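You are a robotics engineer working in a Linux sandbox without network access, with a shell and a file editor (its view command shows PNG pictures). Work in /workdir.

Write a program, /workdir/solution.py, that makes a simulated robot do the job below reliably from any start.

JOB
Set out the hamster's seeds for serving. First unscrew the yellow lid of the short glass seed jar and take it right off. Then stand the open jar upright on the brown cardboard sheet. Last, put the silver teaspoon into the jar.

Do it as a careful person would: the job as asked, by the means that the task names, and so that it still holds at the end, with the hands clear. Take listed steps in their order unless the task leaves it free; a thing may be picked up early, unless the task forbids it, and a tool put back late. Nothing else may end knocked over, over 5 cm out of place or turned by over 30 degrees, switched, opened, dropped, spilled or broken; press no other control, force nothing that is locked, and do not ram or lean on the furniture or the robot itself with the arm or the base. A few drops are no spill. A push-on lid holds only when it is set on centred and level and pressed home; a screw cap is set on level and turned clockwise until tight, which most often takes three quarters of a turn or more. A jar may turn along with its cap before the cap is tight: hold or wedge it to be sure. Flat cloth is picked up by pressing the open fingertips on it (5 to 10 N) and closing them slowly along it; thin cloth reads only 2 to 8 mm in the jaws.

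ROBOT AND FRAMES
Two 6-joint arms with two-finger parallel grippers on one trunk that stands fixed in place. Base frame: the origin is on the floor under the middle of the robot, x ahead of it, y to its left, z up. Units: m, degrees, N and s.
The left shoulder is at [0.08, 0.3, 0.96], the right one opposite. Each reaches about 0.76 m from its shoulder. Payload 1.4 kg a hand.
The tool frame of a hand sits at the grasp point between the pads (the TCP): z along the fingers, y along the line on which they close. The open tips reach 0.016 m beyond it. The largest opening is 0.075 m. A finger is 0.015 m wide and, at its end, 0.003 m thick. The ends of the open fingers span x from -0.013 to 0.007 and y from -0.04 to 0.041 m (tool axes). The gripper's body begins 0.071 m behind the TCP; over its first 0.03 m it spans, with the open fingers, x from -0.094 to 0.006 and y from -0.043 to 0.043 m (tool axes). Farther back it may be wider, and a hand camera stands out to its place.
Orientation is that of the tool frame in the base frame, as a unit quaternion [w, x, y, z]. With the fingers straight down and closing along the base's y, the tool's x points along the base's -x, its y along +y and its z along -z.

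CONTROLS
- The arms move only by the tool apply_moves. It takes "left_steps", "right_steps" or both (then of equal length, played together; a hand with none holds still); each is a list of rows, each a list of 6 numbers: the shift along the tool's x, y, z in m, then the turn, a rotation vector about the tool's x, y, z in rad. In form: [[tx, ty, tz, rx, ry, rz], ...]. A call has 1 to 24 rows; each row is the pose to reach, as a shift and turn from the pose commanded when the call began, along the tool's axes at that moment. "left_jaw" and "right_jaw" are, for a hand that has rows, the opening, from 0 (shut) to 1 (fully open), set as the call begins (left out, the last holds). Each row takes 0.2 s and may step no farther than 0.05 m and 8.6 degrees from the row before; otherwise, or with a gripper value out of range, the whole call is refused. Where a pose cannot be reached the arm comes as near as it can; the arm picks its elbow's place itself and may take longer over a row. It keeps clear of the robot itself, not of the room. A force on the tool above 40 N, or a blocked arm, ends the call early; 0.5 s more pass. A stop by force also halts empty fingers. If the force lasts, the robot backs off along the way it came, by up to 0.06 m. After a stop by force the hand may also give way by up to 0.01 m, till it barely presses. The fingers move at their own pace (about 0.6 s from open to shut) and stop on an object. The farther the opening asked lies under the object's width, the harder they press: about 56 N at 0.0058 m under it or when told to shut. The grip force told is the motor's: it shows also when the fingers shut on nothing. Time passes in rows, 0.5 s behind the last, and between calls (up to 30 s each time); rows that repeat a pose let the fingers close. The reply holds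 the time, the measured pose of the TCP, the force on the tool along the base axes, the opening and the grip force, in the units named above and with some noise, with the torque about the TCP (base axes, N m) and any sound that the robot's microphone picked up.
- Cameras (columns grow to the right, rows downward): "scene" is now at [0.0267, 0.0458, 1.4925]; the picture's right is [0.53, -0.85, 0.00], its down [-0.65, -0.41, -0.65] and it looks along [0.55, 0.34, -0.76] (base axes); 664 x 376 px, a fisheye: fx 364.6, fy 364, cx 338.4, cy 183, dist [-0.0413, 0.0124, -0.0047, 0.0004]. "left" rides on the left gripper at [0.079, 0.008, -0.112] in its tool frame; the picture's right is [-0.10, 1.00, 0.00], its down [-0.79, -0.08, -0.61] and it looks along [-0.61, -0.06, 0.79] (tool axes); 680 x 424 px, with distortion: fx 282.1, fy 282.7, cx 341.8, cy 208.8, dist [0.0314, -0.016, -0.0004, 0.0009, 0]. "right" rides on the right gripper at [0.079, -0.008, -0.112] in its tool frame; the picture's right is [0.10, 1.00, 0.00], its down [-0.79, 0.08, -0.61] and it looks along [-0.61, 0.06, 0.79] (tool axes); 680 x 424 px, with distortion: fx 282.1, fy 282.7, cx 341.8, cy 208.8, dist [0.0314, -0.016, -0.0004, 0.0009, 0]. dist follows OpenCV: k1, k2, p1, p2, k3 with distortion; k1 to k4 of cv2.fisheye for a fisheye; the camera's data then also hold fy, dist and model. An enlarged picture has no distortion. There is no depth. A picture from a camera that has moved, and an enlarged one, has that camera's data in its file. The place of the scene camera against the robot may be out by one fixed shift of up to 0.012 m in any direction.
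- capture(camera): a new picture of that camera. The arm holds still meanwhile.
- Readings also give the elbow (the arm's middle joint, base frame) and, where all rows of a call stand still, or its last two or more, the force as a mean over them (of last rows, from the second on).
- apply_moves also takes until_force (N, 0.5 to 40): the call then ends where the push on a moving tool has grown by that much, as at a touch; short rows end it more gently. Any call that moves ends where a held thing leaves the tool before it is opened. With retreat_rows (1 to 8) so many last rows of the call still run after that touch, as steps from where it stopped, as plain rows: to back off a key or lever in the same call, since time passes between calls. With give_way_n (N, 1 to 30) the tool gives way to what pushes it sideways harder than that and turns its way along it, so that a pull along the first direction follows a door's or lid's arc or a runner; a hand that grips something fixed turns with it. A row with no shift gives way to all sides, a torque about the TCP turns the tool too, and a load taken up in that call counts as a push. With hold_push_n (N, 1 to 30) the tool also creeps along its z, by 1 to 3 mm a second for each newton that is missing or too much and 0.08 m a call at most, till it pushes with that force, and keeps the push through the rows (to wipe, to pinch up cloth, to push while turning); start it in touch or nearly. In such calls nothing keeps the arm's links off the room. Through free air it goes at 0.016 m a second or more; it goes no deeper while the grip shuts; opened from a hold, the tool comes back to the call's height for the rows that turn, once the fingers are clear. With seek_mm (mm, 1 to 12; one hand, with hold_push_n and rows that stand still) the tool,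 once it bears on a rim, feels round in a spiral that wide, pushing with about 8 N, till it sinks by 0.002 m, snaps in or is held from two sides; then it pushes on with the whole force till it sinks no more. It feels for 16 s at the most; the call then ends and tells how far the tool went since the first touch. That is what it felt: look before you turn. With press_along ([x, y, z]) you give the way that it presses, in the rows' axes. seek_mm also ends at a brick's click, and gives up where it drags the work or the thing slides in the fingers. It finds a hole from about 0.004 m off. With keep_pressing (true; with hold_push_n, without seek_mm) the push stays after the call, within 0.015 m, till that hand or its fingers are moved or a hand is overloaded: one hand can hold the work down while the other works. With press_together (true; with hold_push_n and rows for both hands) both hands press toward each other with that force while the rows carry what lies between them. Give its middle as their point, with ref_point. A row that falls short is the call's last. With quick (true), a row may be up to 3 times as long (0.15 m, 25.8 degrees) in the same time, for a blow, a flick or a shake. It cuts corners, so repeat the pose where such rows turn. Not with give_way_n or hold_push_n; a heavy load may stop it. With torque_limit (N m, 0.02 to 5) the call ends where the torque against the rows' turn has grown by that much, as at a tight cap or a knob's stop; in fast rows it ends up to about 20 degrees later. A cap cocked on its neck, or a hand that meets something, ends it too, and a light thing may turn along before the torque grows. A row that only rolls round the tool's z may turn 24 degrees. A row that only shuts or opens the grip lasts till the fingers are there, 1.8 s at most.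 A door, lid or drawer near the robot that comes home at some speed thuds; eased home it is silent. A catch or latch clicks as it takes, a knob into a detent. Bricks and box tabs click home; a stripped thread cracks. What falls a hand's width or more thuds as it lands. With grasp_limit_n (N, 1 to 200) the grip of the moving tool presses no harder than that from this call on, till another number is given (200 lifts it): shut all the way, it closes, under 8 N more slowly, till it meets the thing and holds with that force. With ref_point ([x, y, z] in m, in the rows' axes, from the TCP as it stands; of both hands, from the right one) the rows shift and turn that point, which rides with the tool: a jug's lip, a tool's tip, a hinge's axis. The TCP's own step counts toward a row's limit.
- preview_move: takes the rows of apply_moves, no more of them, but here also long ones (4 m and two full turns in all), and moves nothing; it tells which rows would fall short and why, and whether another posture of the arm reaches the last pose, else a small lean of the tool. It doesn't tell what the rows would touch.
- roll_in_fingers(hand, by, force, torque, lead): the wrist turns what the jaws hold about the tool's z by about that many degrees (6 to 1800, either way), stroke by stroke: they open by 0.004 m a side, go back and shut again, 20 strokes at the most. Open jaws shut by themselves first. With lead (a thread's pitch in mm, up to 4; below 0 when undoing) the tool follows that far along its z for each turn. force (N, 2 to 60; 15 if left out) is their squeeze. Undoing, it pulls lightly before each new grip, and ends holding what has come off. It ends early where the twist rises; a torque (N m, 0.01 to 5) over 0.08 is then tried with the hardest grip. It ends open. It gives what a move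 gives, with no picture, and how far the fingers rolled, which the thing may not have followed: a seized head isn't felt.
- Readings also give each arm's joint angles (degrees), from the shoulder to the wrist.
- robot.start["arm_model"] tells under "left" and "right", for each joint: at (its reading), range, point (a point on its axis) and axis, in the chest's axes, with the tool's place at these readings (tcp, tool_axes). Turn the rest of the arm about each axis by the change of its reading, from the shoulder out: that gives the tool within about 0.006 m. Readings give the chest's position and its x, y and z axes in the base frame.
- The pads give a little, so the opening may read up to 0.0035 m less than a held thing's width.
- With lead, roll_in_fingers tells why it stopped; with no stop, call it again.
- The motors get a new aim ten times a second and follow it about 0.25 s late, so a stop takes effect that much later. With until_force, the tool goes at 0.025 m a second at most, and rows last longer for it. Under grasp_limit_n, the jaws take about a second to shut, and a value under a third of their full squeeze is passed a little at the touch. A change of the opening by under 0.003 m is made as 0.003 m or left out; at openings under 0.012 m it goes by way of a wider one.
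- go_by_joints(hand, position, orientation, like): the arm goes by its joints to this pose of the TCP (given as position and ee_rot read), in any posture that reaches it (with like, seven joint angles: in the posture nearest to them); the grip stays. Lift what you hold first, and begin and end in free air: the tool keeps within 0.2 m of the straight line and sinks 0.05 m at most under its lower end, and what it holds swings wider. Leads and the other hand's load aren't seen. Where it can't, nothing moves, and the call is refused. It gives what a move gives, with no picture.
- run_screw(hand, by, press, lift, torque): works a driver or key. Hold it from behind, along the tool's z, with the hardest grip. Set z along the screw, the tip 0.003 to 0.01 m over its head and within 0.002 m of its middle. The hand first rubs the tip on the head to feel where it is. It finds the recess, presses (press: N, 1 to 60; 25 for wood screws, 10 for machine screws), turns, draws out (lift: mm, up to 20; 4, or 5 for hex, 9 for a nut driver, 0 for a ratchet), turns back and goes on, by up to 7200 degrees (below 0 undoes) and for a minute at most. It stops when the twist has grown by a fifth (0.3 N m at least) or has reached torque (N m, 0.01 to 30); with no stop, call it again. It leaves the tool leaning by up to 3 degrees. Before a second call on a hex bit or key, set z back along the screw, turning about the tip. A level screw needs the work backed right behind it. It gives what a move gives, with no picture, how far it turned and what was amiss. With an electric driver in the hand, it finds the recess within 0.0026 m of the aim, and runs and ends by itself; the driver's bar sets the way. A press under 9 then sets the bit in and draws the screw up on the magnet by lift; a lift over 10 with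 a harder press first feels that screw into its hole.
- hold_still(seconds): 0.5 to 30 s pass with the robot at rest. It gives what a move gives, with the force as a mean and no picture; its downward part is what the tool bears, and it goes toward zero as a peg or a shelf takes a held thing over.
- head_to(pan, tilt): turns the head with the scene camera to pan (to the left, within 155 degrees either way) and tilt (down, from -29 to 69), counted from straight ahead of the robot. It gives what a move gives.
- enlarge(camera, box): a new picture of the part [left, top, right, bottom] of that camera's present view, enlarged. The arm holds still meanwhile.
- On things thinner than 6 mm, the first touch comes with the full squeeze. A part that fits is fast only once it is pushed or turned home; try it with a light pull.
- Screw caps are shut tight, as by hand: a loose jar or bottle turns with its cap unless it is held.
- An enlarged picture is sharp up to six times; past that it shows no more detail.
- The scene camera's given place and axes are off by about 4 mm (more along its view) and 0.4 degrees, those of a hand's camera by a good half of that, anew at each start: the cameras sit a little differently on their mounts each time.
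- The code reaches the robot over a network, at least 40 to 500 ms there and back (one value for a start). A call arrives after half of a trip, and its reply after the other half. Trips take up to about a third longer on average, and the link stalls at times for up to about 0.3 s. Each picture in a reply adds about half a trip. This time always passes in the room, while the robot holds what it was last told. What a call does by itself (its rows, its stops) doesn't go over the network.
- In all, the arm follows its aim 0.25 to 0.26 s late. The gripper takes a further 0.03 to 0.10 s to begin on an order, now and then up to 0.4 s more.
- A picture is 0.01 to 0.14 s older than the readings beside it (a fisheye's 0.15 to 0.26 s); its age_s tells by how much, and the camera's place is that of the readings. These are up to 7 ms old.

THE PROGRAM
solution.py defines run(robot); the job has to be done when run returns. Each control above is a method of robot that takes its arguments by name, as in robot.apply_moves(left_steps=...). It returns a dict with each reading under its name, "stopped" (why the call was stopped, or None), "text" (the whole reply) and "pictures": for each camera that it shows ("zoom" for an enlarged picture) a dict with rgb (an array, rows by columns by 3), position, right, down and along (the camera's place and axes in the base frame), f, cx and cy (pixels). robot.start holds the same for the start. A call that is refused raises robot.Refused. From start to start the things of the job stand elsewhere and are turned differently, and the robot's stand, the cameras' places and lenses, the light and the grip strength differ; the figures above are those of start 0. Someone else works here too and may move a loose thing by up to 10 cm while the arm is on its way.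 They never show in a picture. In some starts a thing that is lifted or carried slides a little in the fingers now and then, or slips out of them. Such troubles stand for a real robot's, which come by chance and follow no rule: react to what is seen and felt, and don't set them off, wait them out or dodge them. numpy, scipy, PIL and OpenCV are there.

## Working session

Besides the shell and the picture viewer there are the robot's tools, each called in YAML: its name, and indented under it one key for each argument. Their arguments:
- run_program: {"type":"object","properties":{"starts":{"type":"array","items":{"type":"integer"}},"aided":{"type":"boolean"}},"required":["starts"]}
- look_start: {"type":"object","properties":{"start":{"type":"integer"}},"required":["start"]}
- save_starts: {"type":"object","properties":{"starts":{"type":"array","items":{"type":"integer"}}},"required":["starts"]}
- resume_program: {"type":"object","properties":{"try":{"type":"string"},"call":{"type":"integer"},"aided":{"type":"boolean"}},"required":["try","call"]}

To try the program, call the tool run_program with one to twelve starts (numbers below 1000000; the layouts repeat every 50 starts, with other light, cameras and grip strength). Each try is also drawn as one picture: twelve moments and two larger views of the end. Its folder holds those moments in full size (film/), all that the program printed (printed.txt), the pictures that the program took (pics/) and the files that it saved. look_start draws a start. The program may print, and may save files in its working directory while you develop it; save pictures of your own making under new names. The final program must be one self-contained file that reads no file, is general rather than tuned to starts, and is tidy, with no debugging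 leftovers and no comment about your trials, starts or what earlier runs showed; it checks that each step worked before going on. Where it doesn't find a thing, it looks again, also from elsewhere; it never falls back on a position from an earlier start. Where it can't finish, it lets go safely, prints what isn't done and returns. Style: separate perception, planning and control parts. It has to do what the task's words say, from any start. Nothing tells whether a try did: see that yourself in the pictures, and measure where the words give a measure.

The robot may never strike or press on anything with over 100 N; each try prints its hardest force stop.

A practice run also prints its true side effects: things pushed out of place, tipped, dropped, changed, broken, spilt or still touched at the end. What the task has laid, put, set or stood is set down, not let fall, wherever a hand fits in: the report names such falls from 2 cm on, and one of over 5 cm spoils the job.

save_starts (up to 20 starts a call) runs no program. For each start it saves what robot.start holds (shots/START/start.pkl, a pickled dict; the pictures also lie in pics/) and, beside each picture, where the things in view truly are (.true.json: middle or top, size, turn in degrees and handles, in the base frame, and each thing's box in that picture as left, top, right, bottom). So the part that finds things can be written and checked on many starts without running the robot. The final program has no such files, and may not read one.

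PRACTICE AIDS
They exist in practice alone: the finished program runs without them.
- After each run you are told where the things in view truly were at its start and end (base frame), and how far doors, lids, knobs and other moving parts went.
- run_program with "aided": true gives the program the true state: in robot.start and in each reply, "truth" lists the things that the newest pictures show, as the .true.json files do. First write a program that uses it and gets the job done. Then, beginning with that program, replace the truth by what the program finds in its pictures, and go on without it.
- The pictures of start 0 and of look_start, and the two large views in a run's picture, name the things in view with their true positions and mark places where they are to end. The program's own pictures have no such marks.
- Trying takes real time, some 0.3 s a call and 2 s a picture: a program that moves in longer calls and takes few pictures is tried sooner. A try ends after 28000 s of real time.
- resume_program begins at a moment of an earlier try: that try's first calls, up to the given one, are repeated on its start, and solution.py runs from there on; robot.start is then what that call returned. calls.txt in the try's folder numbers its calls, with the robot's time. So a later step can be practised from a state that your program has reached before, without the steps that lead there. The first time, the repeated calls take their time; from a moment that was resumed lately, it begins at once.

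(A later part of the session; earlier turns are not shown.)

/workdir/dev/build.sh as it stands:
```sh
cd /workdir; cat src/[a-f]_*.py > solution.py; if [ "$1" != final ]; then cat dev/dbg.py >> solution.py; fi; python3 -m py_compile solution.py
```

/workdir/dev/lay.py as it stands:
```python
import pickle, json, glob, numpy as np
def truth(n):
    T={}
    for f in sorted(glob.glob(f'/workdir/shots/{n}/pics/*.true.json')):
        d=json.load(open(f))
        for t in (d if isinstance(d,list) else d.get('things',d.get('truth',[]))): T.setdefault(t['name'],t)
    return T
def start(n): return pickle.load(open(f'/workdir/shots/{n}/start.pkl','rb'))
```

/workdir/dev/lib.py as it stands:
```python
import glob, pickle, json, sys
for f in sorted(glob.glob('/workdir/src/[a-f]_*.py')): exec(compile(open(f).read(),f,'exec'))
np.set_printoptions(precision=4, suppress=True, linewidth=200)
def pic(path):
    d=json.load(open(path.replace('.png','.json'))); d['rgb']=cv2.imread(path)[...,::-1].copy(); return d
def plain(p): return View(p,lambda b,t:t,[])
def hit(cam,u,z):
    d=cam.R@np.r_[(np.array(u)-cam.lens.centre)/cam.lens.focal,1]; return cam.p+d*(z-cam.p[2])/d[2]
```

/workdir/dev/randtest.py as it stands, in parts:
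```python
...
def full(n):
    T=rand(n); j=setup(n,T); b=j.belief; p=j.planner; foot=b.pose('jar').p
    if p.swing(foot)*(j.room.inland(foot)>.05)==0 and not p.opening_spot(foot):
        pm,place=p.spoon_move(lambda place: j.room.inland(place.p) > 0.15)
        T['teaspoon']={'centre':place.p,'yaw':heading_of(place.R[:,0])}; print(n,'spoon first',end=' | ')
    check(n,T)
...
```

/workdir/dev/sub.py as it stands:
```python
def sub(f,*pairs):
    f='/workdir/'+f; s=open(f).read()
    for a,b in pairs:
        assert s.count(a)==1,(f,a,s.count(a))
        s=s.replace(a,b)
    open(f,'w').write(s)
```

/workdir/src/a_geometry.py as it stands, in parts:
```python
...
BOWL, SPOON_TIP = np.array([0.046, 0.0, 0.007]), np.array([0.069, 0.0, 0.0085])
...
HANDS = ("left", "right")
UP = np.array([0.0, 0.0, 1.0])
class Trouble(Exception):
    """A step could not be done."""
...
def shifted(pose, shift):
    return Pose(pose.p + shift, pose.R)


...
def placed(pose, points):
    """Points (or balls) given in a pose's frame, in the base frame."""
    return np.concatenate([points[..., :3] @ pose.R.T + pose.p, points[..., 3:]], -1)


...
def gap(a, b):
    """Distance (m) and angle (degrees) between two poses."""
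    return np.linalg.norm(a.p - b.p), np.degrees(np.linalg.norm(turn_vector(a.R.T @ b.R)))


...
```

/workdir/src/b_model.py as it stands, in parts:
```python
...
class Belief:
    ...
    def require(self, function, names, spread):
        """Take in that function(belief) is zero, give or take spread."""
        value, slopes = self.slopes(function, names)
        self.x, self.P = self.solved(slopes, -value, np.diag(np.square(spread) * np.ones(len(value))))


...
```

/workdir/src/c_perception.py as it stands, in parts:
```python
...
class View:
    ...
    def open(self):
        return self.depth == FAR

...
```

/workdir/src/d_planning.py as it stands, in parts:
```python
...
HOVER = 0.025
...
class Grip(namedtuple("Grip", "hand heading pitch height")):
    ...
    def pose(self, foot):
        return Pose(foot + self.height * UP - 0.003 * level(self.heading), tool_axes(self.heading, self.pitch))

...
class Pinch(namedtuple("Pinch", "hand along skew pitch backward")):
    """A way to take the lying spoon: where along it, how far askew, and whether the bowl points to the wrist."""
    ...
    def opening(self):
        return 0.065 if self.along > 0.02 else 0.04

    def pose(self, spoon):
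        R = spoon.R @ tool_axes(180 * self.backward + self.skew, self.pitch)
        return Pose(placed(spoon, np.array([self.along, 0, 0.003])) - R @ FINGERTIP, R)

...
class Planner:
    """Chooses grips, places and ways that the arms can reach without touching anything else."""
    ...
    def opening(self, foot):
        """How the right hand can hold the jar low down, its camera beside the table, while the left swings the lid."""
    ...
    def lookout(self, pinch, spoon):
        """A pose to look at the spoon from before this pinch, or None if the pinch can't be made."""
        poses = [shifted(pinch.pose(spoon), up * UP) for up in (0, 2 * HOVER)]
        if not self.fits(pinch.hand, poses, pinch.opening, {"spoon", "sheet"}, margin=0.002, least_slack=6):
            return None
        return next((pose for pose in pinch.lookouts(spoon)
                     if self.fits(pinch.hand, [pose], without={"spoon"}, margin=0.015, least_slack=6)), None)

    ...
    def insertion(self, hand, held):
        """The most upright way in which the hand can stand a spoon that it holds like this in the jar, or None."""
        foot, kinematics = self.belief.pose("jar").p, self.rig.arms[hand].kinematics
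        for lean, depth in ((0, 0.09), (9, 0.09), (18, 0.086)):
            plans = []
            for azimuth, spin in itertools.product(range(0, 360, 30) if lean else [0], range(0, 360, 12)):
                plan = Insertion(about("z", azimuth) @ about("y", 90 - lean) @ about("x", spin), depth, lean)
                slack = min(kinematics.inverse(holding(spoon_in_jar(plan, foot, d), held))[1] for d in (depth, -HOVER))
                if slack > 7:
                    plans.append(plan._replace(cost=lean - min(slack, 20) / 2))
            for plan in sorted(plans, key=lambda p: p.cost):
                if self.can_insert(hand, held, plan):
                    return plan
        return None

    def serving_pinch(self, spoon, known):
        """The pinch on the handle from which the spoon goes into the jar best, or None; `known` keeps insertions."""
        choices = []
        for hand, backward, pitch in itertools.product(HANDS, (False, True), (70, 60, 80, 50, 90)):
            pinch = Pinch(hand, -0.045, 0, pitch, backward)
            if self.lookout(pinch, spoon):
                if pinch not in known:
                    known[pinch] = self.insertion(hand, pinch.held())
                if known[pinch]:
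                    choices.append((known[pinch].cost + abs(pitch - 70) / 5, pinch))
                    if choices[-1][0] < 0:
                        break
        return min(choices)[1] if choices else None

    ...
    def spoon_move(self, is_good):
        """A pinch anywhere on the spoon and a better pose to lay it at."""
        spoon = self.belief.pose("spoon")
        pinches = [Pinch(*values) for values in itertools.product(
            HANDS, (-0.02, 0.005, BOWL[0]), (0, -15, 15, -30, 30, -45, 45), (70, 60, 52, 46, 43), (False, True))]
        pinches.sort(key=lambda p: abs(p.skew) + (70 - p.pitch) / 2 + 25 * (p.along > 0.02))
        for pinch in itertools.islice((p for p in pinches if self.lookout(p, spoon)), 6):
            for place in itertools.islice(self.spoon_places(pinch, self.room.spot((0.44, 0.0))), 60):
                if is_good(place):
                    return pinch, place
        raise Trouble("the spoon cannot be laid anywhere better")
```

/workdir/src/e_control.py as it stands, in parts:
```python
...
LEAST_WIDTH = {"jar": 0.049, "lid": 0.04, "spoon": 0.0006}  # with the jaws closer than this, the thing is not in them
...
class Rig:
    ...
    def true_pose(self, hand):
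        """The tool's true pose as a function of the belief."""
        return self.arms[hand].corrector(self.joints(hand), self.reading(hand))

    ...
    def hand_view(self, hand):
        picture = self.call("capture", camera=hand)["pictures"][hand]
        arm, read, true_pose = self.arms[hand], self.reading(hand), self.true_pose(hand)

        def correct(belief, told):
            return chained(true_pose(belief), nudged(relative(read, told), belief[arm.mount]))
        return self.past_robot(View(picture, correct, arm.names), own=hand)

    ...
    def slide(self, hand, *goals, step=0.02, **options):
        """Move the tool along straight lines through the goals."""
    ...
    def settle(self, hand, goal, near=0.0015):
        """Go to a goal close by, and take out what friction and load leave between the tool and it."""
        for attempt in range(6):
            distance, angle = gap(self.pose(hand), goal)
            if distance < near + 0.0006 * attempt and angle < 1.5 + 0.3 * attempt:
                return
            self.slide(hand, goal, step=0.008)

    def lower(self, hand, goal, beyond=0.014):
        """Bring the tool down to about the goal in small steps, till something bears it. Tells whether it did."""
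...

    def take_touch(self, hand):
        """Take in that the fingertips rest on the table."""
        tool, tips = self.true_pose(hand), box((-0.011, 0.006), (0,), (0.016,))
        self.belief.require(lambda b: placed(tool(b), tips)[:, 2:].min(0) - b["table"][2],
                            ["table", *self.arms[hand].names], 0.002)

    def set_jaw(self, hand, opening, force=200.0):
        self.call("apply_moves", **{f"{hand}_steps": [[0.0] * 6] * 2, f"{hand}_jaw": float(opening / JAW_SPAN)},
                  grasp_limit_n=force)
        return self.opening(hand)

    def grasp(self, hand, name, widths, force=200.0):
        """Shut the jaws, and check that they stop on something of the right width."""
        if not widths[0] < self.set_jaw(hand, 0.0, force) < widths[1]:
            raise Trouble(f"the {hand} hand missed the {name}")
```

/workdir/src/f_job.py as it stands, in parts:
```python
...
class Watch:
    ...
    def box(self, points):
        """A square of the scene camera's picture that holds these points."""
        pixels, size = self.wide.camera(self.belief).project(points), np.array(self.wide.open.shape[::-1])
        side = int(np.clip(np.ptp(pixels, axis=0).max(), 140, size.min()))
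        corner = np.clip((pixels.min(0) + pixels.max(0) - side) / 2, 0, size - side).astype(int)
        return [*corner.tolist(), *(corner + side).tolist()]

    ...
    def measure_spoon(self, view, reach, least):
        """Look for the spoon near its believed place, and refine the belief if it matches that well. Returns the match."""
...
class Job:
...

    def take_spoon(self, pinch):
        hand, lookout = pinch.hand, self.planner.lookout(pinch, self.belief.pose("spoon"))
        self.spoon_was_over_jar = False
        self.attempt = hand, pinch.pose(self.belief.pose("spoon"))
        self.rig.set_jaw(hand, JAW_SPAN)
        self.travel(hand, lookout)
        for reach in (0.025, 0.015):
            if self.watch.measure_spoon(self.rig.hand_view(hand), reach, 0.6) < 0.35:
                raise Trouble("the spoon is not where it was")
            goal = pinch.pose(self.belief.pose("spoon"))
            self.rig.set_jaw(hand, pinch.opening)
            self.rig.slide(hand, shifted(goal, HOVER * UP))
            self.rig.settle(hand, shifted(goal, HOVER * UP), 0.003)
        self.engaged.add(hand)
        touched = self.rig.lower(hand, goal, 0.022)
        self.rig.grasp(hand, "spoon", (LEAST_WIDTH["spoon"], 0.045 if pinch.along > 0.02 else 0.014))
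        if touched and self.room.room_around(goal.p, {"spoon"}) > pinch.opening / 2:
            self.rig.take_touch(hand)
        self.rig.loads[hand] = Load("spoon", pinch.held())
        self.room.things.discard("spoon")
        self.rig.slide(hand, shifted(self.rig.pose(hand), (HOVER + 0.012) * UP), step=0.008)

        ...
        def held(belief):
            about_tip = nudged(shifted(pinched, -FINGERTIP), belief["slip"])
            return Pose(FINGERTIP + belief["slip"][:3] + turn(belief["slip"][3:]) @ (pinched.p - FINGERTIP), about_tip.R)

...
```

```bash
cd /workdir; grep -h -E '^!! take_spoon' runs/028*/log.txt | sort | uniq -c; cat > /tmp/e.py <<'E'
exec(open('dev/sub.py').read())
sub('src/d_planning.py',
('((0, 0.09), (9, 0.09), (18, 0.086))','((0, 0.083), (9, 0.082), (18, 0.078))'),
('Pinch(hand, -0.045, 0, pitch, backward)','Pinch(hand, -0.033, 0, pitch, backward)'),
('HANDS, (-0.02, 0.005, BOWL[0]), (0, -15','HANDS, (-0.02, 0.005, 0.038, 0.046), (0, -15'),
('(70 - p.pitch) / 2 + 25 * (p.along > 0.02))','(70 - p.pitch) / 2 + 700 * max(p.along - 0.005, 0))'))
sub('src/e_control.py',('''    def take_touch(self, hand):
        """Take in that the fingertips rest on the table."""
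        tool, tips = self.true_pose(hand), box((-0.011, 0.006), (0,), (0.016,))
        self.belief.require(lambda b: placed(tool(b), tips)[:, 2:].min(0) - b["table"][2],
                            ["table", *self.arms[hand].names], 0.002)
''','''    def tip_height(self, hand):
        """The height of the fingertips over the table as a function of the belief."""
        tool, tips = self.true_pose(hand), box((-0.011, 0.006), (0,), (0.016,))
        return lambda belief: placed(tool(belief), tips)[:, 2:].min(0) - belief["table"][2]

    def take_touch(self, hand):
        """Take in that the fingertips rest on the table."""
        self.belief.require(self.tip_height(hand), ["table", *self.arms[hand].names], 0.002)
'''))
sub('src/f_job.py',('''        for reach in (0.025, 0.015):
            if self.watch.measure_spoon(self.rig.hand_view(hand), reach, 0.6) < 0.35:
                raise Trouble("the spoon is not where it was")
            goal = pinch.pose(self.belief.pose("spoon"))
            self.rig.set_jaw(hand, pinch.opening)
            self.rig.slide(hand, shifted(goal, HOVER * UP))
            self.rig.settle(hand, shifted(goal, HOVER * UP), 0.003)
        self.engaged.add(hand)
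        touched = self.rig.lower(hand, goal, 0.022)
        self.rig.grasp(hand, "spoon", (LEAST_WIDTH["spoon"], 0.045 if pinch.along > 0.02 else 0.014))
''','''        self.hover_over_spoon(pinch, 0.025)
        self.engaged.add(hand)
        for _ in range(3):
            goal = self.hover_over_spoon(pinch, 0.015)
            touched = self.rig.lower(hand, goal, 0.022)
            if not touched or self.rig.tip_height(hand)(self.belief) > -0.005:
                break
            self.rig.take_touch(hand)  # the hand was higher than believed, so its camera has misjudged the distance
            if gap(self.rig.pose(hand), pinch.pose(self.belief.pose("spoon")))[0] < 0.006:
                break
            self.rig.slide(hand, shifted(self.rig.pose(hand), (HOVER + 0.012) * UP), step=0.008)
        self.rig.grasp(hand, "spoon", (LEAST_WIDTH["spoon"], 0.045 if pinch.along > 0.02 else 0.014), 20.0)
'''),('''    def take_spoon(self, pinch):''','''    def hover_over_spoon(self, pinch, reach):
        """Measure the spoon in the hand's camera, and go just above the pinch. Returns the pinch's pose."""
        if self.watch.measure_spoon(self.rig.hand_view(pinch.hand), reach, 0.6) < 0.35:
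            raise Trouble("the spoon is not where it was")
        goal = pinch.pose(self.belief.pose("spoon"))
        if self.rig.opening(pinch.hand) > pinch.opening + 0.004:
            self.rig.set_jaw(pinch.hand, pinch.opening)
        self.rig.slide(pinch.hand, shifted(goal, HOVER * UP))
        self.rig.settle(pinch.hand, shifted(goal, HOVER * UP), 0.003)
        return goal

    def take_spoon(self, pinch):'''))
E
python3 /tmp/e.py; sed -n '/def take_spoon/,/def move_spoon/p' src/f_job.py; head -30 dev/randtest.py
```

```text
      2 !! take_spoon the spoon is not where it was
      2 !! take_spoon the spoon slipped out of the right hand
    def take_spoon(self, pinch):
        hand, lookout = pinch.hand, self.planner.lookout(pinch, self.belief.pose("spoon"))
        self.spoon_was_over_jar = False
        self.attempt = hand, pinch.pose(self.belief.pose("spoon"))
        self.rig.set_jaw(hand, JAW_SPAN)
        self.travel(hand, lookout)
        self.hover_over_spoon(pinch, 0.025)
        self.engaged.add(hand)
        for _ in range(3):
            goal = self.hover_over_spoon(pinch, 0.015)
            touched = self.rig.lower(hand, goal, 0.022)
            if not touched or self.rig.tip_height(hand)(self.belief) > -0.005:
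                break
            self.rig.take_touch(hand)  # the hand was higher than believed, so its camera has misjudged the distance
            if gap(self.rig.pose(hand), pinch.pose(self.belief.pose("spoon")))[0] < 0.006:
                break
            self.rig.slide(hand, shifted(self.rig.pose(hand), (HOVER + 0.012) * UP), step=0.008)
        self.rig.grasp(hand, "spoon", (LEAST_WIDTH["spoon"], 0.045 if pinch.along > 0.02 else 0.014), 20.0)
        if touched and self.room.room_around(goal.p, {"spoon"}) > pinch.opening / 2:
            self.rig.take_touch(hand)
        self.rig.loads[hand] = Load("spoon", pinch.held())
        self.room.things.discard("spoon")
        self.rig.slide(hand, shifted(self.rig.pose(hand), (HOVER + 0.012) * UP), step=0.008)

    def move_spoon(self, is_good):
exec(open('/workdir/dev/plantest.py').read().split("if __name__")[0])
def rand(n):
    g=np.random.default_rng(n); c=np.array([g.choice([.32,.37,.42]),g.choice([-.15,-.2,-.25])])
    while True:
        j=g.uniform([.045,.04],[.25,.16]); s=g.uniform([.06,.26],[.2,.45]); p=g.uniform([.035,.05],[.25,.29]); y=g.uniform(-180,180); ys=g.uniform(-180,180)
        line=p+np.linspace(-.07,.07,9)[:,None]*level(y)[:2]
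        loc=(np.c_[line-s,np.zeros(9)]@about('z',ys))[:,:2]
        if np.linalg.norm(j-s)>.18 and np.linalg.norm(line-j,axis=1).min()>.065 and line.min()>.005 and line[:,0].max()<.27 and (np.abs(loc)-SHEET_SIZE/2).max(1).min()>.03: break
    return {'water dish':{'centre':np.r_[c+.33,0]},'seed jar':{'centre':np.r_[c+j,0],'yaw':0},'cardboard offcut':{'centre':np.r_[c+s,0],'yaw':ys},'teaspoon':{'centre':np.r_[c+p,0],'yaw':y}}
def full(n):
    T=rand(n); j=setup(n,T); b=j.belief; p=j.planner; foot=b.pose('jar').p
    if p.swing(foot)*(j.room.inland(foot)>.05)==0 and not p.opening_spot(foot):
        pm,place=p.spoon_move(lambda place: j.room.inland(place.p) > 0.15)
        T['teaspoon']={'centre':place.p,'yaw':heading_of(place.R[:,0])}; print(n,'spoon first',end=' | ')
    check(n,T)
if __name__=='__main__':
  for n in map(int,sys.argv[1:]):
    try: full(n)
    except Exception as e:
        T=rand(n); c=T['water dish']['centre'][:2]-.33
        print(n,'TROUBLE',repr(e),np.round(c,2),*[np.round(T[k]['centre'][:2]-c,3) for k in('seed jar','cardboard offcut','teaspoon')],round(T['teaspoon']['yaw']),flush=True)
```

```bash
cd /workdir; sh dev/build.sh; nproc; time (seq 0 119 | xargs -P $(nproc) -n 10 python3 dev/randtest.py > /tmp/rand.txt 2>&1); grep -c . /tmp/rand.txt; grep -E 'TROUBLE|Error' /tmp/rand.txt | cut -c1-200 | head; head -5 /tmp/rand.txt | cut -c1-200
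```

```text
2
120
2 TROUBLE Trouble('the spoon cannot be laid anywhere better') [ 0.42 -0.15] [0.106 0.138] [0.073 0.374] [0.192 0.095] -160
5 TROUBLE Trouble('the spoon cannot be laid anywhere better') [ 0.42 -0.25] [0.211 0.102] [0.1  0.27] [0.117 0.148] -164
66 TROUBLE Trouble('the spoon cannot be laid anywhere better') [ 0.42 -0.25] [0.144 0.132] [0.117 0.347] [0.239 0.268] -74
10 fetch r35 to [0.09  0.065] z0.012 hold 72 p22 -90..-50 t3 lid[0.13 0.37] carry r35 z0.012 t0 MOVE ('right', -0.02, -15, 60, True) [ 0.49 -0.  ] l60f cost2 t1
11 hold 88 p30 -105..-30 t0 lid[ 0.12 -0.  ] carry l35 z0.012 t0 r90b cost-10 t2
0 fetch r35 to [0.09  0.065] z0.012 hold 80 p22 -100..-40 t5 lid[0.08 0.24] carry l35 z0.012 t0 MOVE ('right', -0.02, -30, 46, False) [ 0.52 -0.  ] l50f cost-8 t2
12 fetch r35 to [0.14  0.065] z0.012 hold 88 p30 -100..-30 t4 lid[0.   0.34] carry l35 z0.012 t0 l50f cost-8 t1
1 hold 80 p22 -100..-40 t0 lid[0.09 0.24] carry l35 z0.026 t0 MOVE ('left', -0.02, 0, 70, True) [ 0.45 -0.  ] r90b cost-10 t3
real	7m12.712s
user	14m8.581s
sys	0m1.456s
```

```bash
cd /workdir; cat dev/plantest.py | cut -c1-200; grep -c MOVE /tmp/rand.txt; grep -o 'cost[-0-9]*' /tmp/rand.txt | sort | uniq -c | sort -k1nr | head -20 | tr '\n' ' '
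```

```text
exec(open('/workdir/dev/lib.py').read()); import time; sys.path.insert(0,'/workdir/dev')
from lay import truth,start
class R_:
    Refused=KeyError
def setup(n,T=None):
    r=R_(); r.start=dict(start(n%30)); j=Job(r); b=j.belief; T=T or truth(n)
    d=np.array(T['water dish']['centre'][:2])
    b.reset('table',[*(d-.33),.75,0],np.zeros(4))
    for k,m in(('jar','seed jar'),('sheet','cardboard offcut'),('spoon','teaspoon')): j.watch.note(k,Sighting(T[m]['centre'][:2],T[m]['yaw'],1))
    xs,ys=np.meshgrid(*(np.arange(a,c,.01) for a,c in WORK_AREA.T)); H=np.zeros(xs.shape)
    H[(xs>d[0]-.035)&(ys>d[1]+.055)]=.25; H[np.hypot(xs-d[0]-.01,ys-d[1])<.045]=.06; H[(abs(xs-d[0]-.015)<.065)&(abs(ys-d[1]+.11)<.04)]=.1
    j.room.map_clutter(H)
    for h in HANDS:
        K=j.rig.arms[h].kinematics; q=K.inverse(PARKED[h])[0]; a=np.zeros(7); a[K.real]=q; P=K.forward(q)
        r.start[h+'_joint angles']=a; r.start[h+'_position']=P.p; r.start[h+'_ee_rot']=np.roll(Rotation.from_matrix(P.R).as_quat(),1)
    j.rig.scene_place=np.array([.031,.007,1.482])
    return j
def check(n,T=None):
    j=setup(n,T); b=j.belief; p=j.planner; t0=time.time(); foot=b.pose('jar').p; out=f'{n} '
    plan=p.opening(foot) if j.room.inland(foot)>.05 else None
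    if not plan or plan.last-plan.first<55:
        sp=p.opening_spot(foot)
        if not sp: print(out,'NO SPOT'); return
        g=p.jar_grip(foot,sp[0]); way,_=p.carry(g,foot,sp[0]); out+=f"fetch {g.hand[0]}{g.pitch} to {np.round(sp[0][:2]-b['table'][:2],3)} z{way[3].p[2]-.805:.3f} "
        foot=sp[0]; j.watch.note('jar',Sighting(foot[:2],0,1)); plan=p.opening(foot)
    out+=f"hold {plan.hold.heading} p{plan.lid_grip.pitch} {plan.first:.0f}..{plan.last:.0f} t{time.time()-t0:.0f} "; t0=time.time()
    j.rig.loads['left']=Load('lid',relative(plan.lid_grip.pose(foot),Pose(foot+LID_BOTTOM*UP,np.eye(3))))
    L=p.lid_place('left'); j.rig.loads.clear(); j.watch.note('lid',Sighting(L.p[:2],0,1)); out+=f"lid{np.round(L.p[:2]-foot[:2],2)} "
    e=p.place_on_sheet(); g=p.jar_grip(foot,e); way,l=p.carry(g,foot,e); out+=f"carry {g.hand[0]}{g.pitch} z{way[3].p[2]-.809:.3f} t{time.time()-t0:.0f} "; t0=time.time()
    j.watch.note('jar',Sighting(e[:2],0,1)); b.x[b.index['jar'][2]]=.004
    kn={}; pi=p.serving_pinch(b.pose('spoon'),kn)
    if not pi:
        pm,place=p.spoon_move(lambda s:p.serving_pinch(s,kn)); pi=p.serving_pinch(place,kn); out+=f"MOVE {tuple(pm)} {np.round(place.p[:2],2)} "
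    print(out+f"{pi.hand[0]}{pi.pitch}{'b' if pi.backward else 'f'} cost{kn[pi].cost:.0f} t{time.time()-t0:.0f}",flush=True)
if __name__=='__main__':
    for n in map(int,sys.argv[1:]):
        try: check(n)
        except Trouble as e: print(n,'TROUBLE',e)
58
     55 cost-10      13 cost-9      10 cost-1      10 cost-6       9 cost-8       5 cost-5       4 cost-7       3 cost-4       2 cost2       2 cost4       1 cost-0       1 cost0       1 cost1       1 cost13 
```

```bash
cd /workdir; cat > /tmp/t.py <<'E'
exec(open('/workdir/dev/randtest.py').read().split("if __name__=='__main__':\n  for")[0])
om=Planner.spoon_move
def sm(self,is_good):
    spoon=self.belief.pose('spoon')
    pinches=[Pinch(*v) for v in itertools.product(HANDS,(-0.02,0.005,0.038,0.046),(0,-15,15,-30,30,-45,45),(70,60,52,46,43),(False,True))]
    ok=[p for p in pinches if self.lookout(p,spoon)]; print('feasible pinches',len(ok),[tuple(p) for p in ok[:3]])
    for al in(-0.033,-0.039,-0.045):
        print(al,[f"{h[0]}{p}{'b' if b else 'f'}" for h in HANDS for b in (False,True) for p in (50,60,70,80,90) if self.insertion(h,Pinch(h,al,0,p,b).held())],
         'direct',[f"{h[0]}{p}{'b' if b else 'f'}" for h in HANDS for b in (False,True) for p in (50,60,70,80,90) if self.lookout(Pinch(h,al,0,p,b),spoon)])
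    print('lid',self.belief['lid'][:2],'jar',self.belief['jar'][:2])
    return om(self,is_good)
Planner.spoon_move=sm
for n in (2,5,66):
    try: full(n)
    except Trouble as e: print(n,e)
E
python3 /tmp/t.py | cut -c1-220
```

```text
feasible pinches 14 [('right', -0.02, 15, 46, True), ('right', -0.02, 15, 43, True), ('right', -0.02, 30, 52, True)]
-0.033 ['l50f', 'l60f', 'l90b', 'r50f', 'r60f', 'r90b'] direct []
-0.039 ['l50f', 'l60f', 'l70b', 'l80b', 'l90b', 'r50f', 'r60f', 'r70f', 'r70b', 'r80b', 'r90b'] direct []
-0.045 ['l50f', 'l60f', 'l70f', 'l80f', 'l70b', 'l80b', 'l90b', 'r50f', 'r60f', 'r70f', 'r80f', 'r70b', 'r80b', 'r90b'] direct []Traceback (most recent call last):
  File "/tmp/t.py", line 14, in <module>
    try: full(n)
         ~~~~^^^
  File "<string>", line 13, in full
  File "/tmp/t.py", line 10, in sm
    print('lid',self.belief['lid'][:2],'jar',self.belief['jar'][:2])
                ~~~~~~~~~~~^^^^^^^
  File "/workdir/src/b_model.py", line 72, in __getitem__
    return self.x[self.index[name]]
                  ~~~~~~~~~~^^^^^^
KeyError: 'lid'
```

```bash
cd /workdir; sed -i "s/    print('lid',self.belief\['lid'\]\[:2\],'jar',self.belief\['jar'\]\[:2\])/    print('lid' in self.belief,'jar',self.belief['jar'][:2],[(tuple(p),len(list(itertools.islice(self.spoon_places(p,self.room.spot((0.44,0.0))),60)))) for p in ok[:2]])/" /tmp/t.py; python3 /tmp/t.py | cut -c1-220; sed -n '/def opening(/,/def lid_place/p' src/d_planning.py
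```

```text
feasible pinches 14 [('right', -0.02, 15, 46, True), ('right', -0.02, 15, 43, True), ('right', -0.02, 30, 52, True)]
-0.033 ['l50f', 'l60f', 'l90b', 'r50f', 'r60f', 'r90b'] direct []
-0.039 ['l50f', 'l60f', 'l70b', 'l80b', 'l90b', 'r50f', 'r60f', 'r70f', 'r70b', 'r80b', 'r90b'] direct []
-0.045 ['l50f', 'l60f', 'l70f', 'l80f', 'l70b', 'l80b', 'l90b', 'r50f', 'r60f', 'r70f', 'r80f', 'r70b', 'r80b', 'r90b'] direct []
False jar [ 0.5262 -0.0123] [(('right', -0.02, 15, 46, True), 7), (('right', -0.02, 15, 43, True), 9)]
2 the spoon cannot be laid anywhere better
feasible pinches 177 [('left', -0.02, -15, 46, True), ('left', -0.02, -15, 43, True), ('left', -0.02, -30, 52, True)]
-0.033 ['l50f', 'l60f', 'l90b', 'r50f', 'r60f', 'r90b'] direct ['r50b', 'r60b', 'r70b']
-0.039 ['l50f', 'l60f', 'l70f', 'l80f', 'l70b', 'l80b', 'l90b', 'r50f', 'r60f', 'r70b', 'r80b', 'r90b'] direct ['r50b', 'r60b', 'r70b']
-0.045 ['l50f', 'l60f', 'l70f', 'l80f', 'l70b', 'l80b', 'l90b', 'r50f', 'r60f', 'r70f', 'r80f', 'r70b', 'r80b', 'r90b'] direct ['r50b', 'r60b', 'r70b']
True jar [0.52   0.0202] [(('left', -0.02, -15, 46, True), 60), (('left', -0.02, -15, 43, True), 60)]
5 the spoon cannot be laid anywhere better
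feasible pinches 0 []
-0.033 ['l50f', 'l60f', 'l70f', 'l90b', 'r90b'] direct []
-0.039 ['l50f', 'l60f', 'l70f', 'l80f', 'l70b', 'l80b', 'l90b', 'r50f', 'r60f', 'r70b', 'r80b', 'r90b'] direct []
-0.045 ['l50f', 'l60f', 'l70f', 'l80f', 'l70b', 'l80b', 'l90b', 'r50f', 'r60f', 'r70b', 'r80b', 'r90b'] direct []
True jar [0.5367 0.0973] []
66 the spoon cannot be laid anywhere better
    def opening(self):
        return 0.065 if self.along > 0.02 else 0.04

    def pose(self, spoon):
        R = spoon.R @ tool_axes(180 * self.backward + self.skew, self.pitch)
        return Pose(placed(spoon, np.array([self.along, 0, 0.003])) - R @ FINGERTIP, R)

    def lookouts(self, spoon):
        """Poses from which the hand's camera has the whole spoon in view, the steepest first."""
        axes = [self._replace(pitch=pitch).pose(spoon).R for pitch in np.linspace(max(self.pitch, 80), self.pitch, 4)]
        return [Pose(spoon.p + R @ [0.025, 0, -0.12], R) for R in axes]

    def held(self):
        """The spoon's pose in the tool frame once the pads have squared it up."""
        lying = Pose(np.zeros(3), np.eye(3))
        return relative(self._replace(skew=0).pose(lying), lying)


def ball_gap(a, b):
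    return (np.linalg.norm(a[:, None, :3] - b[:, :3], axis=2) - a[:, None, 3] - b[:, 3]).min()


def corner_gap(outward, radii):
    """How far balls lie from a solid corner, given how far their middles lie beyond each of its faces."""
    return (np.linalg.norm(np.maximum(outward, 0), axis=-1) + np.minimum(outward.max(-1), 0) - radii).min()


def longest_run(values, step):
    """The ends of the longest stretch of values that follow each other by `step`."""
    runs = np.split(np.array(values), np.flatnonzero(np.diff(values) != step) + 1)
    run = max(runs, key=len)
    return (run[0], run[-1]) if len(run) else (0, 0)


def spoon_in_jar(insertion, foot, depth):
    """The spoon's pose with its tip so far below the jar's mouth, leaning as much over the rim as into the jar."""
    down = insertion.axes[:, 0]
    tip = foot + (JAR_HEIGHT - depth) * UP + max(depth, 0) / 2 * down * [1, 1, 0] / -down[2]
    return Pose(tip - insertion.axes @ SPOON_TIP, insertion.axes)


def holding(thing, held):
    """The tool's pose that gives a held thing this pose."""
    R = thing.R @ held.R.T
    return Pose(thing.p - R @ held.p, R)


class Room:
    """What the arms have to keep clear of: the table, the known things on it and all other clutter."""

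    CELL = 0.01

    def __init__(self, belief):
        self.belief, self.things, self.field = belief, set(), np.ones((1, 1, 1))

    def map_clutter(self, heights):
        solid = heights.T[..., None] > np.arange(0.5, 40) * self.CELL
        if solid.any():
            self.field = (ndimage.distance_transform_edt(~solid) - 0.5) * self.CELL

    def spot(self, xy):
        return at(xy, self.belief["table"][2])

    def inland(self, points):
        return within(self.belief.pose("table"), points)[..., :2].min()

    def table_gap(self, balls):
        return corner_gap(within(self.belief.pose("table"), balls[:, :3]) * [-1, -1, 1], balls[:, 3])

    def thing_gap(self, balls, without=()):
        cells = (balls[:, :3] - self.spot(WORK_AREA[0])) / self.CELL
        gaps = [(ndimage.map_coordinates(self.field, cells.T, order=1, mode="nearest") - balls[:, 3]).min()]
        for name in self.things.difference(without):
            posts = placed(self.belief.pose(name), POSTS[name])
            aside = np.linalg.norm(balls[:, None, :2] - posts[:, :2], axis=2) - posts[:, 3]
            gaps.append(corner_gap(np.stack([aside, balls[:, None, 2] - posts[:, 2]], -1), balls[:, None, 3]))
        return min(gaps)

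    def room_around(self, points, without=()):
        """How far places on the table lie from anything on it."""
        points = np.atleast_2d(points)
        return self.thing_gap(np.c_[points[:, :2], np.tile([self.belief["table"][2], 0], (len(points), 1))], without)

    def spots(self, step):
        grid = [self.spot(xy) for xy in itertools.product(*(np.arange(*span, step) for span in WORK_AREA.T))]
        return [spot for spot in grid if self.inland(spot) > 0.05]


class Planner:
    """Chooses grips, places and ways that the arms can reach without touching anything else."""

    def __init__(self, rig, room):
        self.rig, self.room, self.belief = rig, room, room.belief
        self.failed = []  # hands and poses of grips that came to nothing, and are not to be tried again

    # ---- postures

    def balls(self, hand, q, pose, opening):
        return np.vstack([placed(pose, hand_balls(opening)), arm_balls(self.rig.arms[hand].kinematics, q)])

    def other_arm(self, hand):
        other = HANDS[hand == "left"]
        return self.balls(other, self.rig.joints(other), self.rig.pose(other), self.rig.opening(other))

    def clearance(self, hand, q, pose, opening, other, without=(), load=None):
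        """The least room that a posture leaves; fingertips and loads may rest on the table."""
        balls = self.balls(hand, q, pose, opening)
        resting = np.linalg.norm(balls[:, :3] - pose.p, axis=1) < 0.032 + opening / 4
        if load:
            balls = np.vstack([balls, placed(chained(pose, load.pose), LOAD_BALLS[load.name])])
            resting = np.pad(resting, (0, len(balls) - len(resting)), constant_values=True)
        outer = balls[np.linalg.norm(balls[:, :3] - self.rig.arms[hand].kinematics.base, axis=1) > 0.16]
        return min(self.room.table_gap(balls[~resting]), self.room.table_gap(balls[resting] * [1, 1, 1, 0]) + 0.012,
                   self.room.thing_gap(balls, without) - 0.002, ball_gap(balls, other) - 0.006,
                   corner_gap(outer[:, [0, 2]] - [TRUNK_FRONT, TRUNK_TOP], outer[:, 3]))

    def fits(self, hand, poses, opening=JAW_SPAN, without=(), other=None, load=None, margin=0.005, least_slack=3):
        """Whether the hand can be at each of these poses."""
        arm, postures = self.rig.arms[hand], []
        for pose in poses:
            if arm.kinematics.inverse(pose)[1] < 0 or any(
                    hand == who and np.less(gap(pose, where), (0.015, 3)).all() for who, where in self.failed):
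                return False
            q, slack = arm.joints_for(self.belief, pose)
            if slack < least_slack:
                return False
            postures.append(q)
        other = self.other_arm(hand) if other is None else other
        return all(self.clearance(hand, q, pose, opening, other, without, load) > margin
                   for q, pose in zip(postures, poses))

    def headings(self, hand, place, widest=60):
        """Headings for a hand at a place, the straightest first."""
        straight_on = heading_of(place - self.rig.arms[hand].kinematics.base)
        return [straight_on + turn_by for turn_by in sorted(range(-widest, widest + 1, 10), key=abs)]

    def route(self, hand, goal):
        """Joint postures that lead clear of everything to a pose."""
        arm, other = self.rig.arms[hand], self.other_arm(hand)
        opening, load = self.rig.opening(hand), self.rig.loads.get(hand)
        ends = [self.rig.pose(hand), goal]
        inward = [unit((arm.kinematics.base - end.p) * [1, 1, 0]) for end in ends]
        poses = [*ends, PARKED[hand], *(shifted(end, up * UP + back * way) for end, way in zip(ends, inward)
                                        for up, back in ((0.05, 0), (0.11, 0), (0.11, 0.06), (0.18, 0.08)))]
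        solved = [arm.joints_for(self.belief, pose) for pose in poses]
        if solved[1][1] < 0:
            raise Trouble(f"the {hand} hand cannot reach its goal")
        stops = [self.rig.joints(hand), solved[1][0], *(q for q, slack in solved[2:] if slack > 1)]
        stops += [q - [0, raised, 0, 0, 0, 0] for q in stops[:2] for raised in (12, 25)]
        tight = [self.clearance(hand, q, end, opening, other, load=load) - 0.004 for q, end in zip(stops, ends)]

        def is_clear(q):
            pose = arm.corrector(q, arm.kinematics.forward(q))(self.belief)
            needed = min([0.025, *(room for room, end in zip(tight, ends) if gap(pose, end)[0] < 0.12)])
            return self.clearance(hand, q, pose, opening, other, load=load) > needed

        queue, reached = [(0.0, [0])], set()
        while queue:
            cost, way = heapq.heappop(queue)
            if way[-1] in reached or (len(way) > 1 and not all(map(is_clear, arm.sweep(*(stops[i] for i in way[-2:]))))):
                continue
            if way[-1] == 1:
                return [q for a, b in zip(way, way[1:]) for q in arm.sweep(stops[a], stops[b])]
            reached.add(way[-1])
            for i in set(range(len(stops))) - reached:
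                heapq.heappush(queue, (cost + 5 + np.linalg.norm(stops[i] - stops[way[-1]]), way + [i]))
        raise Trouble(f"there is no clear way for the {hand} hand")

    # ---- carrying the jar

    def body_grip(self, hand, foot, pitch, stops):
        grips = (Grip(hand, heading, pitch, JAR_WAIST) for heading in self.headings(hand, foot))
        return next((grip for grip in grips
                     if self.fits(hand, grip.stops(foot, ((0, 0), (0, 0.04), *stops)), without={"jar"})), None)

    def jar_grip(self, start, end):
        """A grip with which one hand can take the jar at one place and stand it at another."""
        def farthest(hand):
            return np.linalg.norm([start, end] - self.rig.arms[hand].kinematics.base, axis=1).max()

        for pitch, hand in itertools.product((35, 42, 28, 50), sorted(HANDS, key=farthest)):
            grip = self.body_grip(hand, start, pitch, BODY_STOPS)
            if grip and self.body_grip(hand, end, pitch, BODY_STOPS[1:]):
                return grip
        return None

    def carry(self, grip, start, end):
        """Tool poses that take the held jar just over the table, round other things if they can, else over them."""
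        last = self.body_grip(grip.hand, end, grip.pitch, BODY_STOPS[1:])
        if not last:
            raise Trouble("the jar's new place is out of reach")
        ignored = {"jar", "sheet"}
        needed = min(JAR_RADIUS + 0.015, *(self.room.room_around(p, ignored) - 0.002 for p in (start, end)))
        bends = sorted([(start + end) / 2, *self.room.spots(0.03)],
                       key=lambda p: np.linalg.norm(p - start) + np.linalg.norm(p - end))
        for rise, choices in ((0.012, bends[:120]), (0.026, bends[:30])):
            for bend in choices:
                feet = np.vstack([np.linspace(start, bend, 8), np.linspace(bend, end, 8)[1:]])
                feet[:, 2] = max(start[2], end[2]) + rise
                if self.room.room_around(feet, ignored if rise < 0.02 else self.room.things) < needed:
                    continue
                gone = np.r_[0, np.cumsum(np.linalg.norm(np.diff(feet, axis=0), axis=1))]
                poses = [grip._replace(heading=grip.heading + (last.heading - grip.heading) * part).pose(foot)
                         for foot, part in zip(feet, gone / (gone[-1] + 1e-9))]
                if self.fits(grip.hand, poses, without={"jar"}, margin=0.003):
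                    return poses, last
        raise Trouble("there is no way to carry the jar")

    def legs(self, way, held):
        """A way of the held jar cut into legs, short ones where the jar would drag the sheet along if it slid down."""
        legs, start = [[]], way[0]
        for previous, pose in zip(way, way[1:]):
            over_sheet = beyond_sheet(self.belief.pose("sheet"), chained(pose, held).p) < JAR_RADIUS + 0.008
            if legs[-1] and gap(start, pose)[0] > (0.035 if over_sheet else 0.1):
                legs, start = [*legs, []], previous
            legs[-1].append(pose)
        return legs

    def place_on_sheet(self):
        """The free place nearest to the sheet's middle, or None."""
        sheet = self.belief.pose("sheet")
        offsets = box(np.linspace(-0.024, 0.024, 7), np.linspace(-0.01, 0.01, 3), (SHEET_THICKNESS,))
        places = placed(sheet, offsets[np.argsort(np.linalg.norm(offsets, axis=1))])
        return next((p for p in places if self.room.inland(p) > 0.04
                     and self.room.room_around(p, {"jar", "sheet"}) > JAR_RADIUS + 0.008), None)

    # ---- opening the jar

    def opening(self, foot):
        """How the right hand can hold the jar low down, its camera beside the table, while the left swings the lid."""
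        holds = [Grip("right", heading, 6, 0.026) for heading in range(92, 0, -4)]
        holds = [hold for hold in holds
                 if self.fits("right", hold.stops(foot, ((0, 0), *HOLD_STOPS)), without={"jar"}, margin=0.009)][:2]
        plans = []
        for pitch in (30, 22) if holds else ():
            swept = {}
            for heading in range(-150, 60, 5):
                pose = Grip("left", heading, pitch, LID_GRIP_HEIGHT).pose(foot)
                if self.fits("left", [pose, shifted(pose, LID_LIFT * UP)], without={"jar"}, least_slack=18):
                    swept[heading] = self.balls("left", self.rig.arms["left"].joints_for(self.belief, pose)[0], pose, LID_JAWS)
            for hold in holds:
                pose = hold.pose(foot)
                holder = self.balls("right", self.rig.arms["right"].joints_for(self.belief, pose)[0], pose, 2 * JAR_RADIUS)
                first, last = longest_run([h for h, balls in swept.items() if ball_gap(balls, holder) > 0.008], 5)
                spare = max(last - first - 100, 0) / 2
                lid_grip = Grip("left", (first + last) / 2, pitch, LID_GRIP_HEIGHT)
                if last - first >= 35 and self.fits("left", lid_grip.stops(foot, LID_STOPS), without={"jar"}, other=holder):
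                    plans.append((last - first, Opening(hold, lid_grip, first + spare, last - spare)))
            if plans and max(swing for swing, _ in plans) >= 60:
                break
        return max(plans, key=lambda plan: plan[0])[1] if plans else None

    def swing(self, foot):
        """How far the lid can be turned in one stroke at a place (0: the jar can't be opened there)."""
        plan = self.opening(foot)
        return plan.last - plan.first if plan else 0

    def opening_spot(self, foot):
        """A place near the table's edge where the jar can be opened even if set a little off, and its swing; or None."""
        table, best = self.belief.pose("table"), None
        spots = [placed(table, np.array([*xy, 0])) for along in np.arange(0.065, 0.33, 0.025)
                 for xy in ((along, 0.065), (0.065, along + 0.025))]
        for spot in sorted(spots, key=lambda p: np.linalg.norm(p - foot)):
            if self.room.room_around(spot, {"jar"}) < JAR_RADIUS + 0.02 or not self.jar_grip(foot, spot):
                continue
            swing = min(self.swing(spot + table.R @ [error, error, 0]) for error in (-0.004, 0.009))
            if swing > (best[1] + 5 if best else 0):
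                best = spot, swing
                if swing >= 70:
                    break
        return best

    def lid_place(self, hand):
```

```bash
cd /workdir && wc -l src/*.py && grep -n "def \|^class " src/d_planning.py | head -80
```

```text
  212 src/a_geometry.py
  170 src/b_model.py
  468 src/c_perception.py
  415 src/d_planning.py
  164 src/e_control.py
  497 src/f_job.py
 1926 total
31:class Grip(namedtuple("Grip", "hand heading pitch height")):
34:    def pose(self, foot):
37:    def stops(self, foot, stops):
41:class Pinch(namedtuple("Pinch", "hand along skew pitch backward")):
45:    def opening(self):
48:    def pose(self, spoon):
52:    def lookouts(self, spoon):
57:    def held(self):
63:def ball_gap(a, b):
67:def corner_gap(outward, radii):
72:def longest_run(values, step):
79:def spoon_in_jar(insertion, foot, depth):
86:def holding(thing, held):
92:class Room:
97:    def __init__(self, belief):
100:    def map_clutter(self, heights):
105:    def spot(self, xy):
108:    def inland(self, points):
111:    def table_gap(self, balls):
114:    def thing_gap(self, balls, without=()):
123:    def room_around(self, points, without=()):
128:    def spots(self, step):
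133:class Planner:
136:    def __init__(self, rig, room):
142:    def balls(self, hand, q, pose, opening):
145:    def other_arm(self, hand):
149:    def clearance(self, hand, q, pose, opening, other, without=(), load=None):
161:    def fits(self, hand, poses, opening=JAW_SPAN, without=(), other=None, load=None, margin=0.005, least_slack=3):
176:    def headings(self, hand, place, widest=60):
181:    def route(self, hand, goal):
196:        def is_clear(q):
215:    def body_grip(self, hand, foot, pitch, stops):
220:    def jar_grip(self, start, end):
222:        def farthest(hand):
231:    def carry(self, grip, start, end):
253:    def legs(self, way, held):
263:    def place_on_sheet(self):
273:    def opening(self, foot):
297:    def swing(self, foot):
302:    def opening_spot(self, foot):
317:    def lid_place(self, hand):
334:    def lookout(self, pinch, spoon):
342:    def can_insert(self, hand, held, insertion):
354:    def insertion(self, hand, held):
369:    def serving_pinch(self, spoon, known):
383:    def spoon_places(self, pinch, near):
396:    def spoon_rest(self, hand):
405:    def spoon_move(self, is_good):
```

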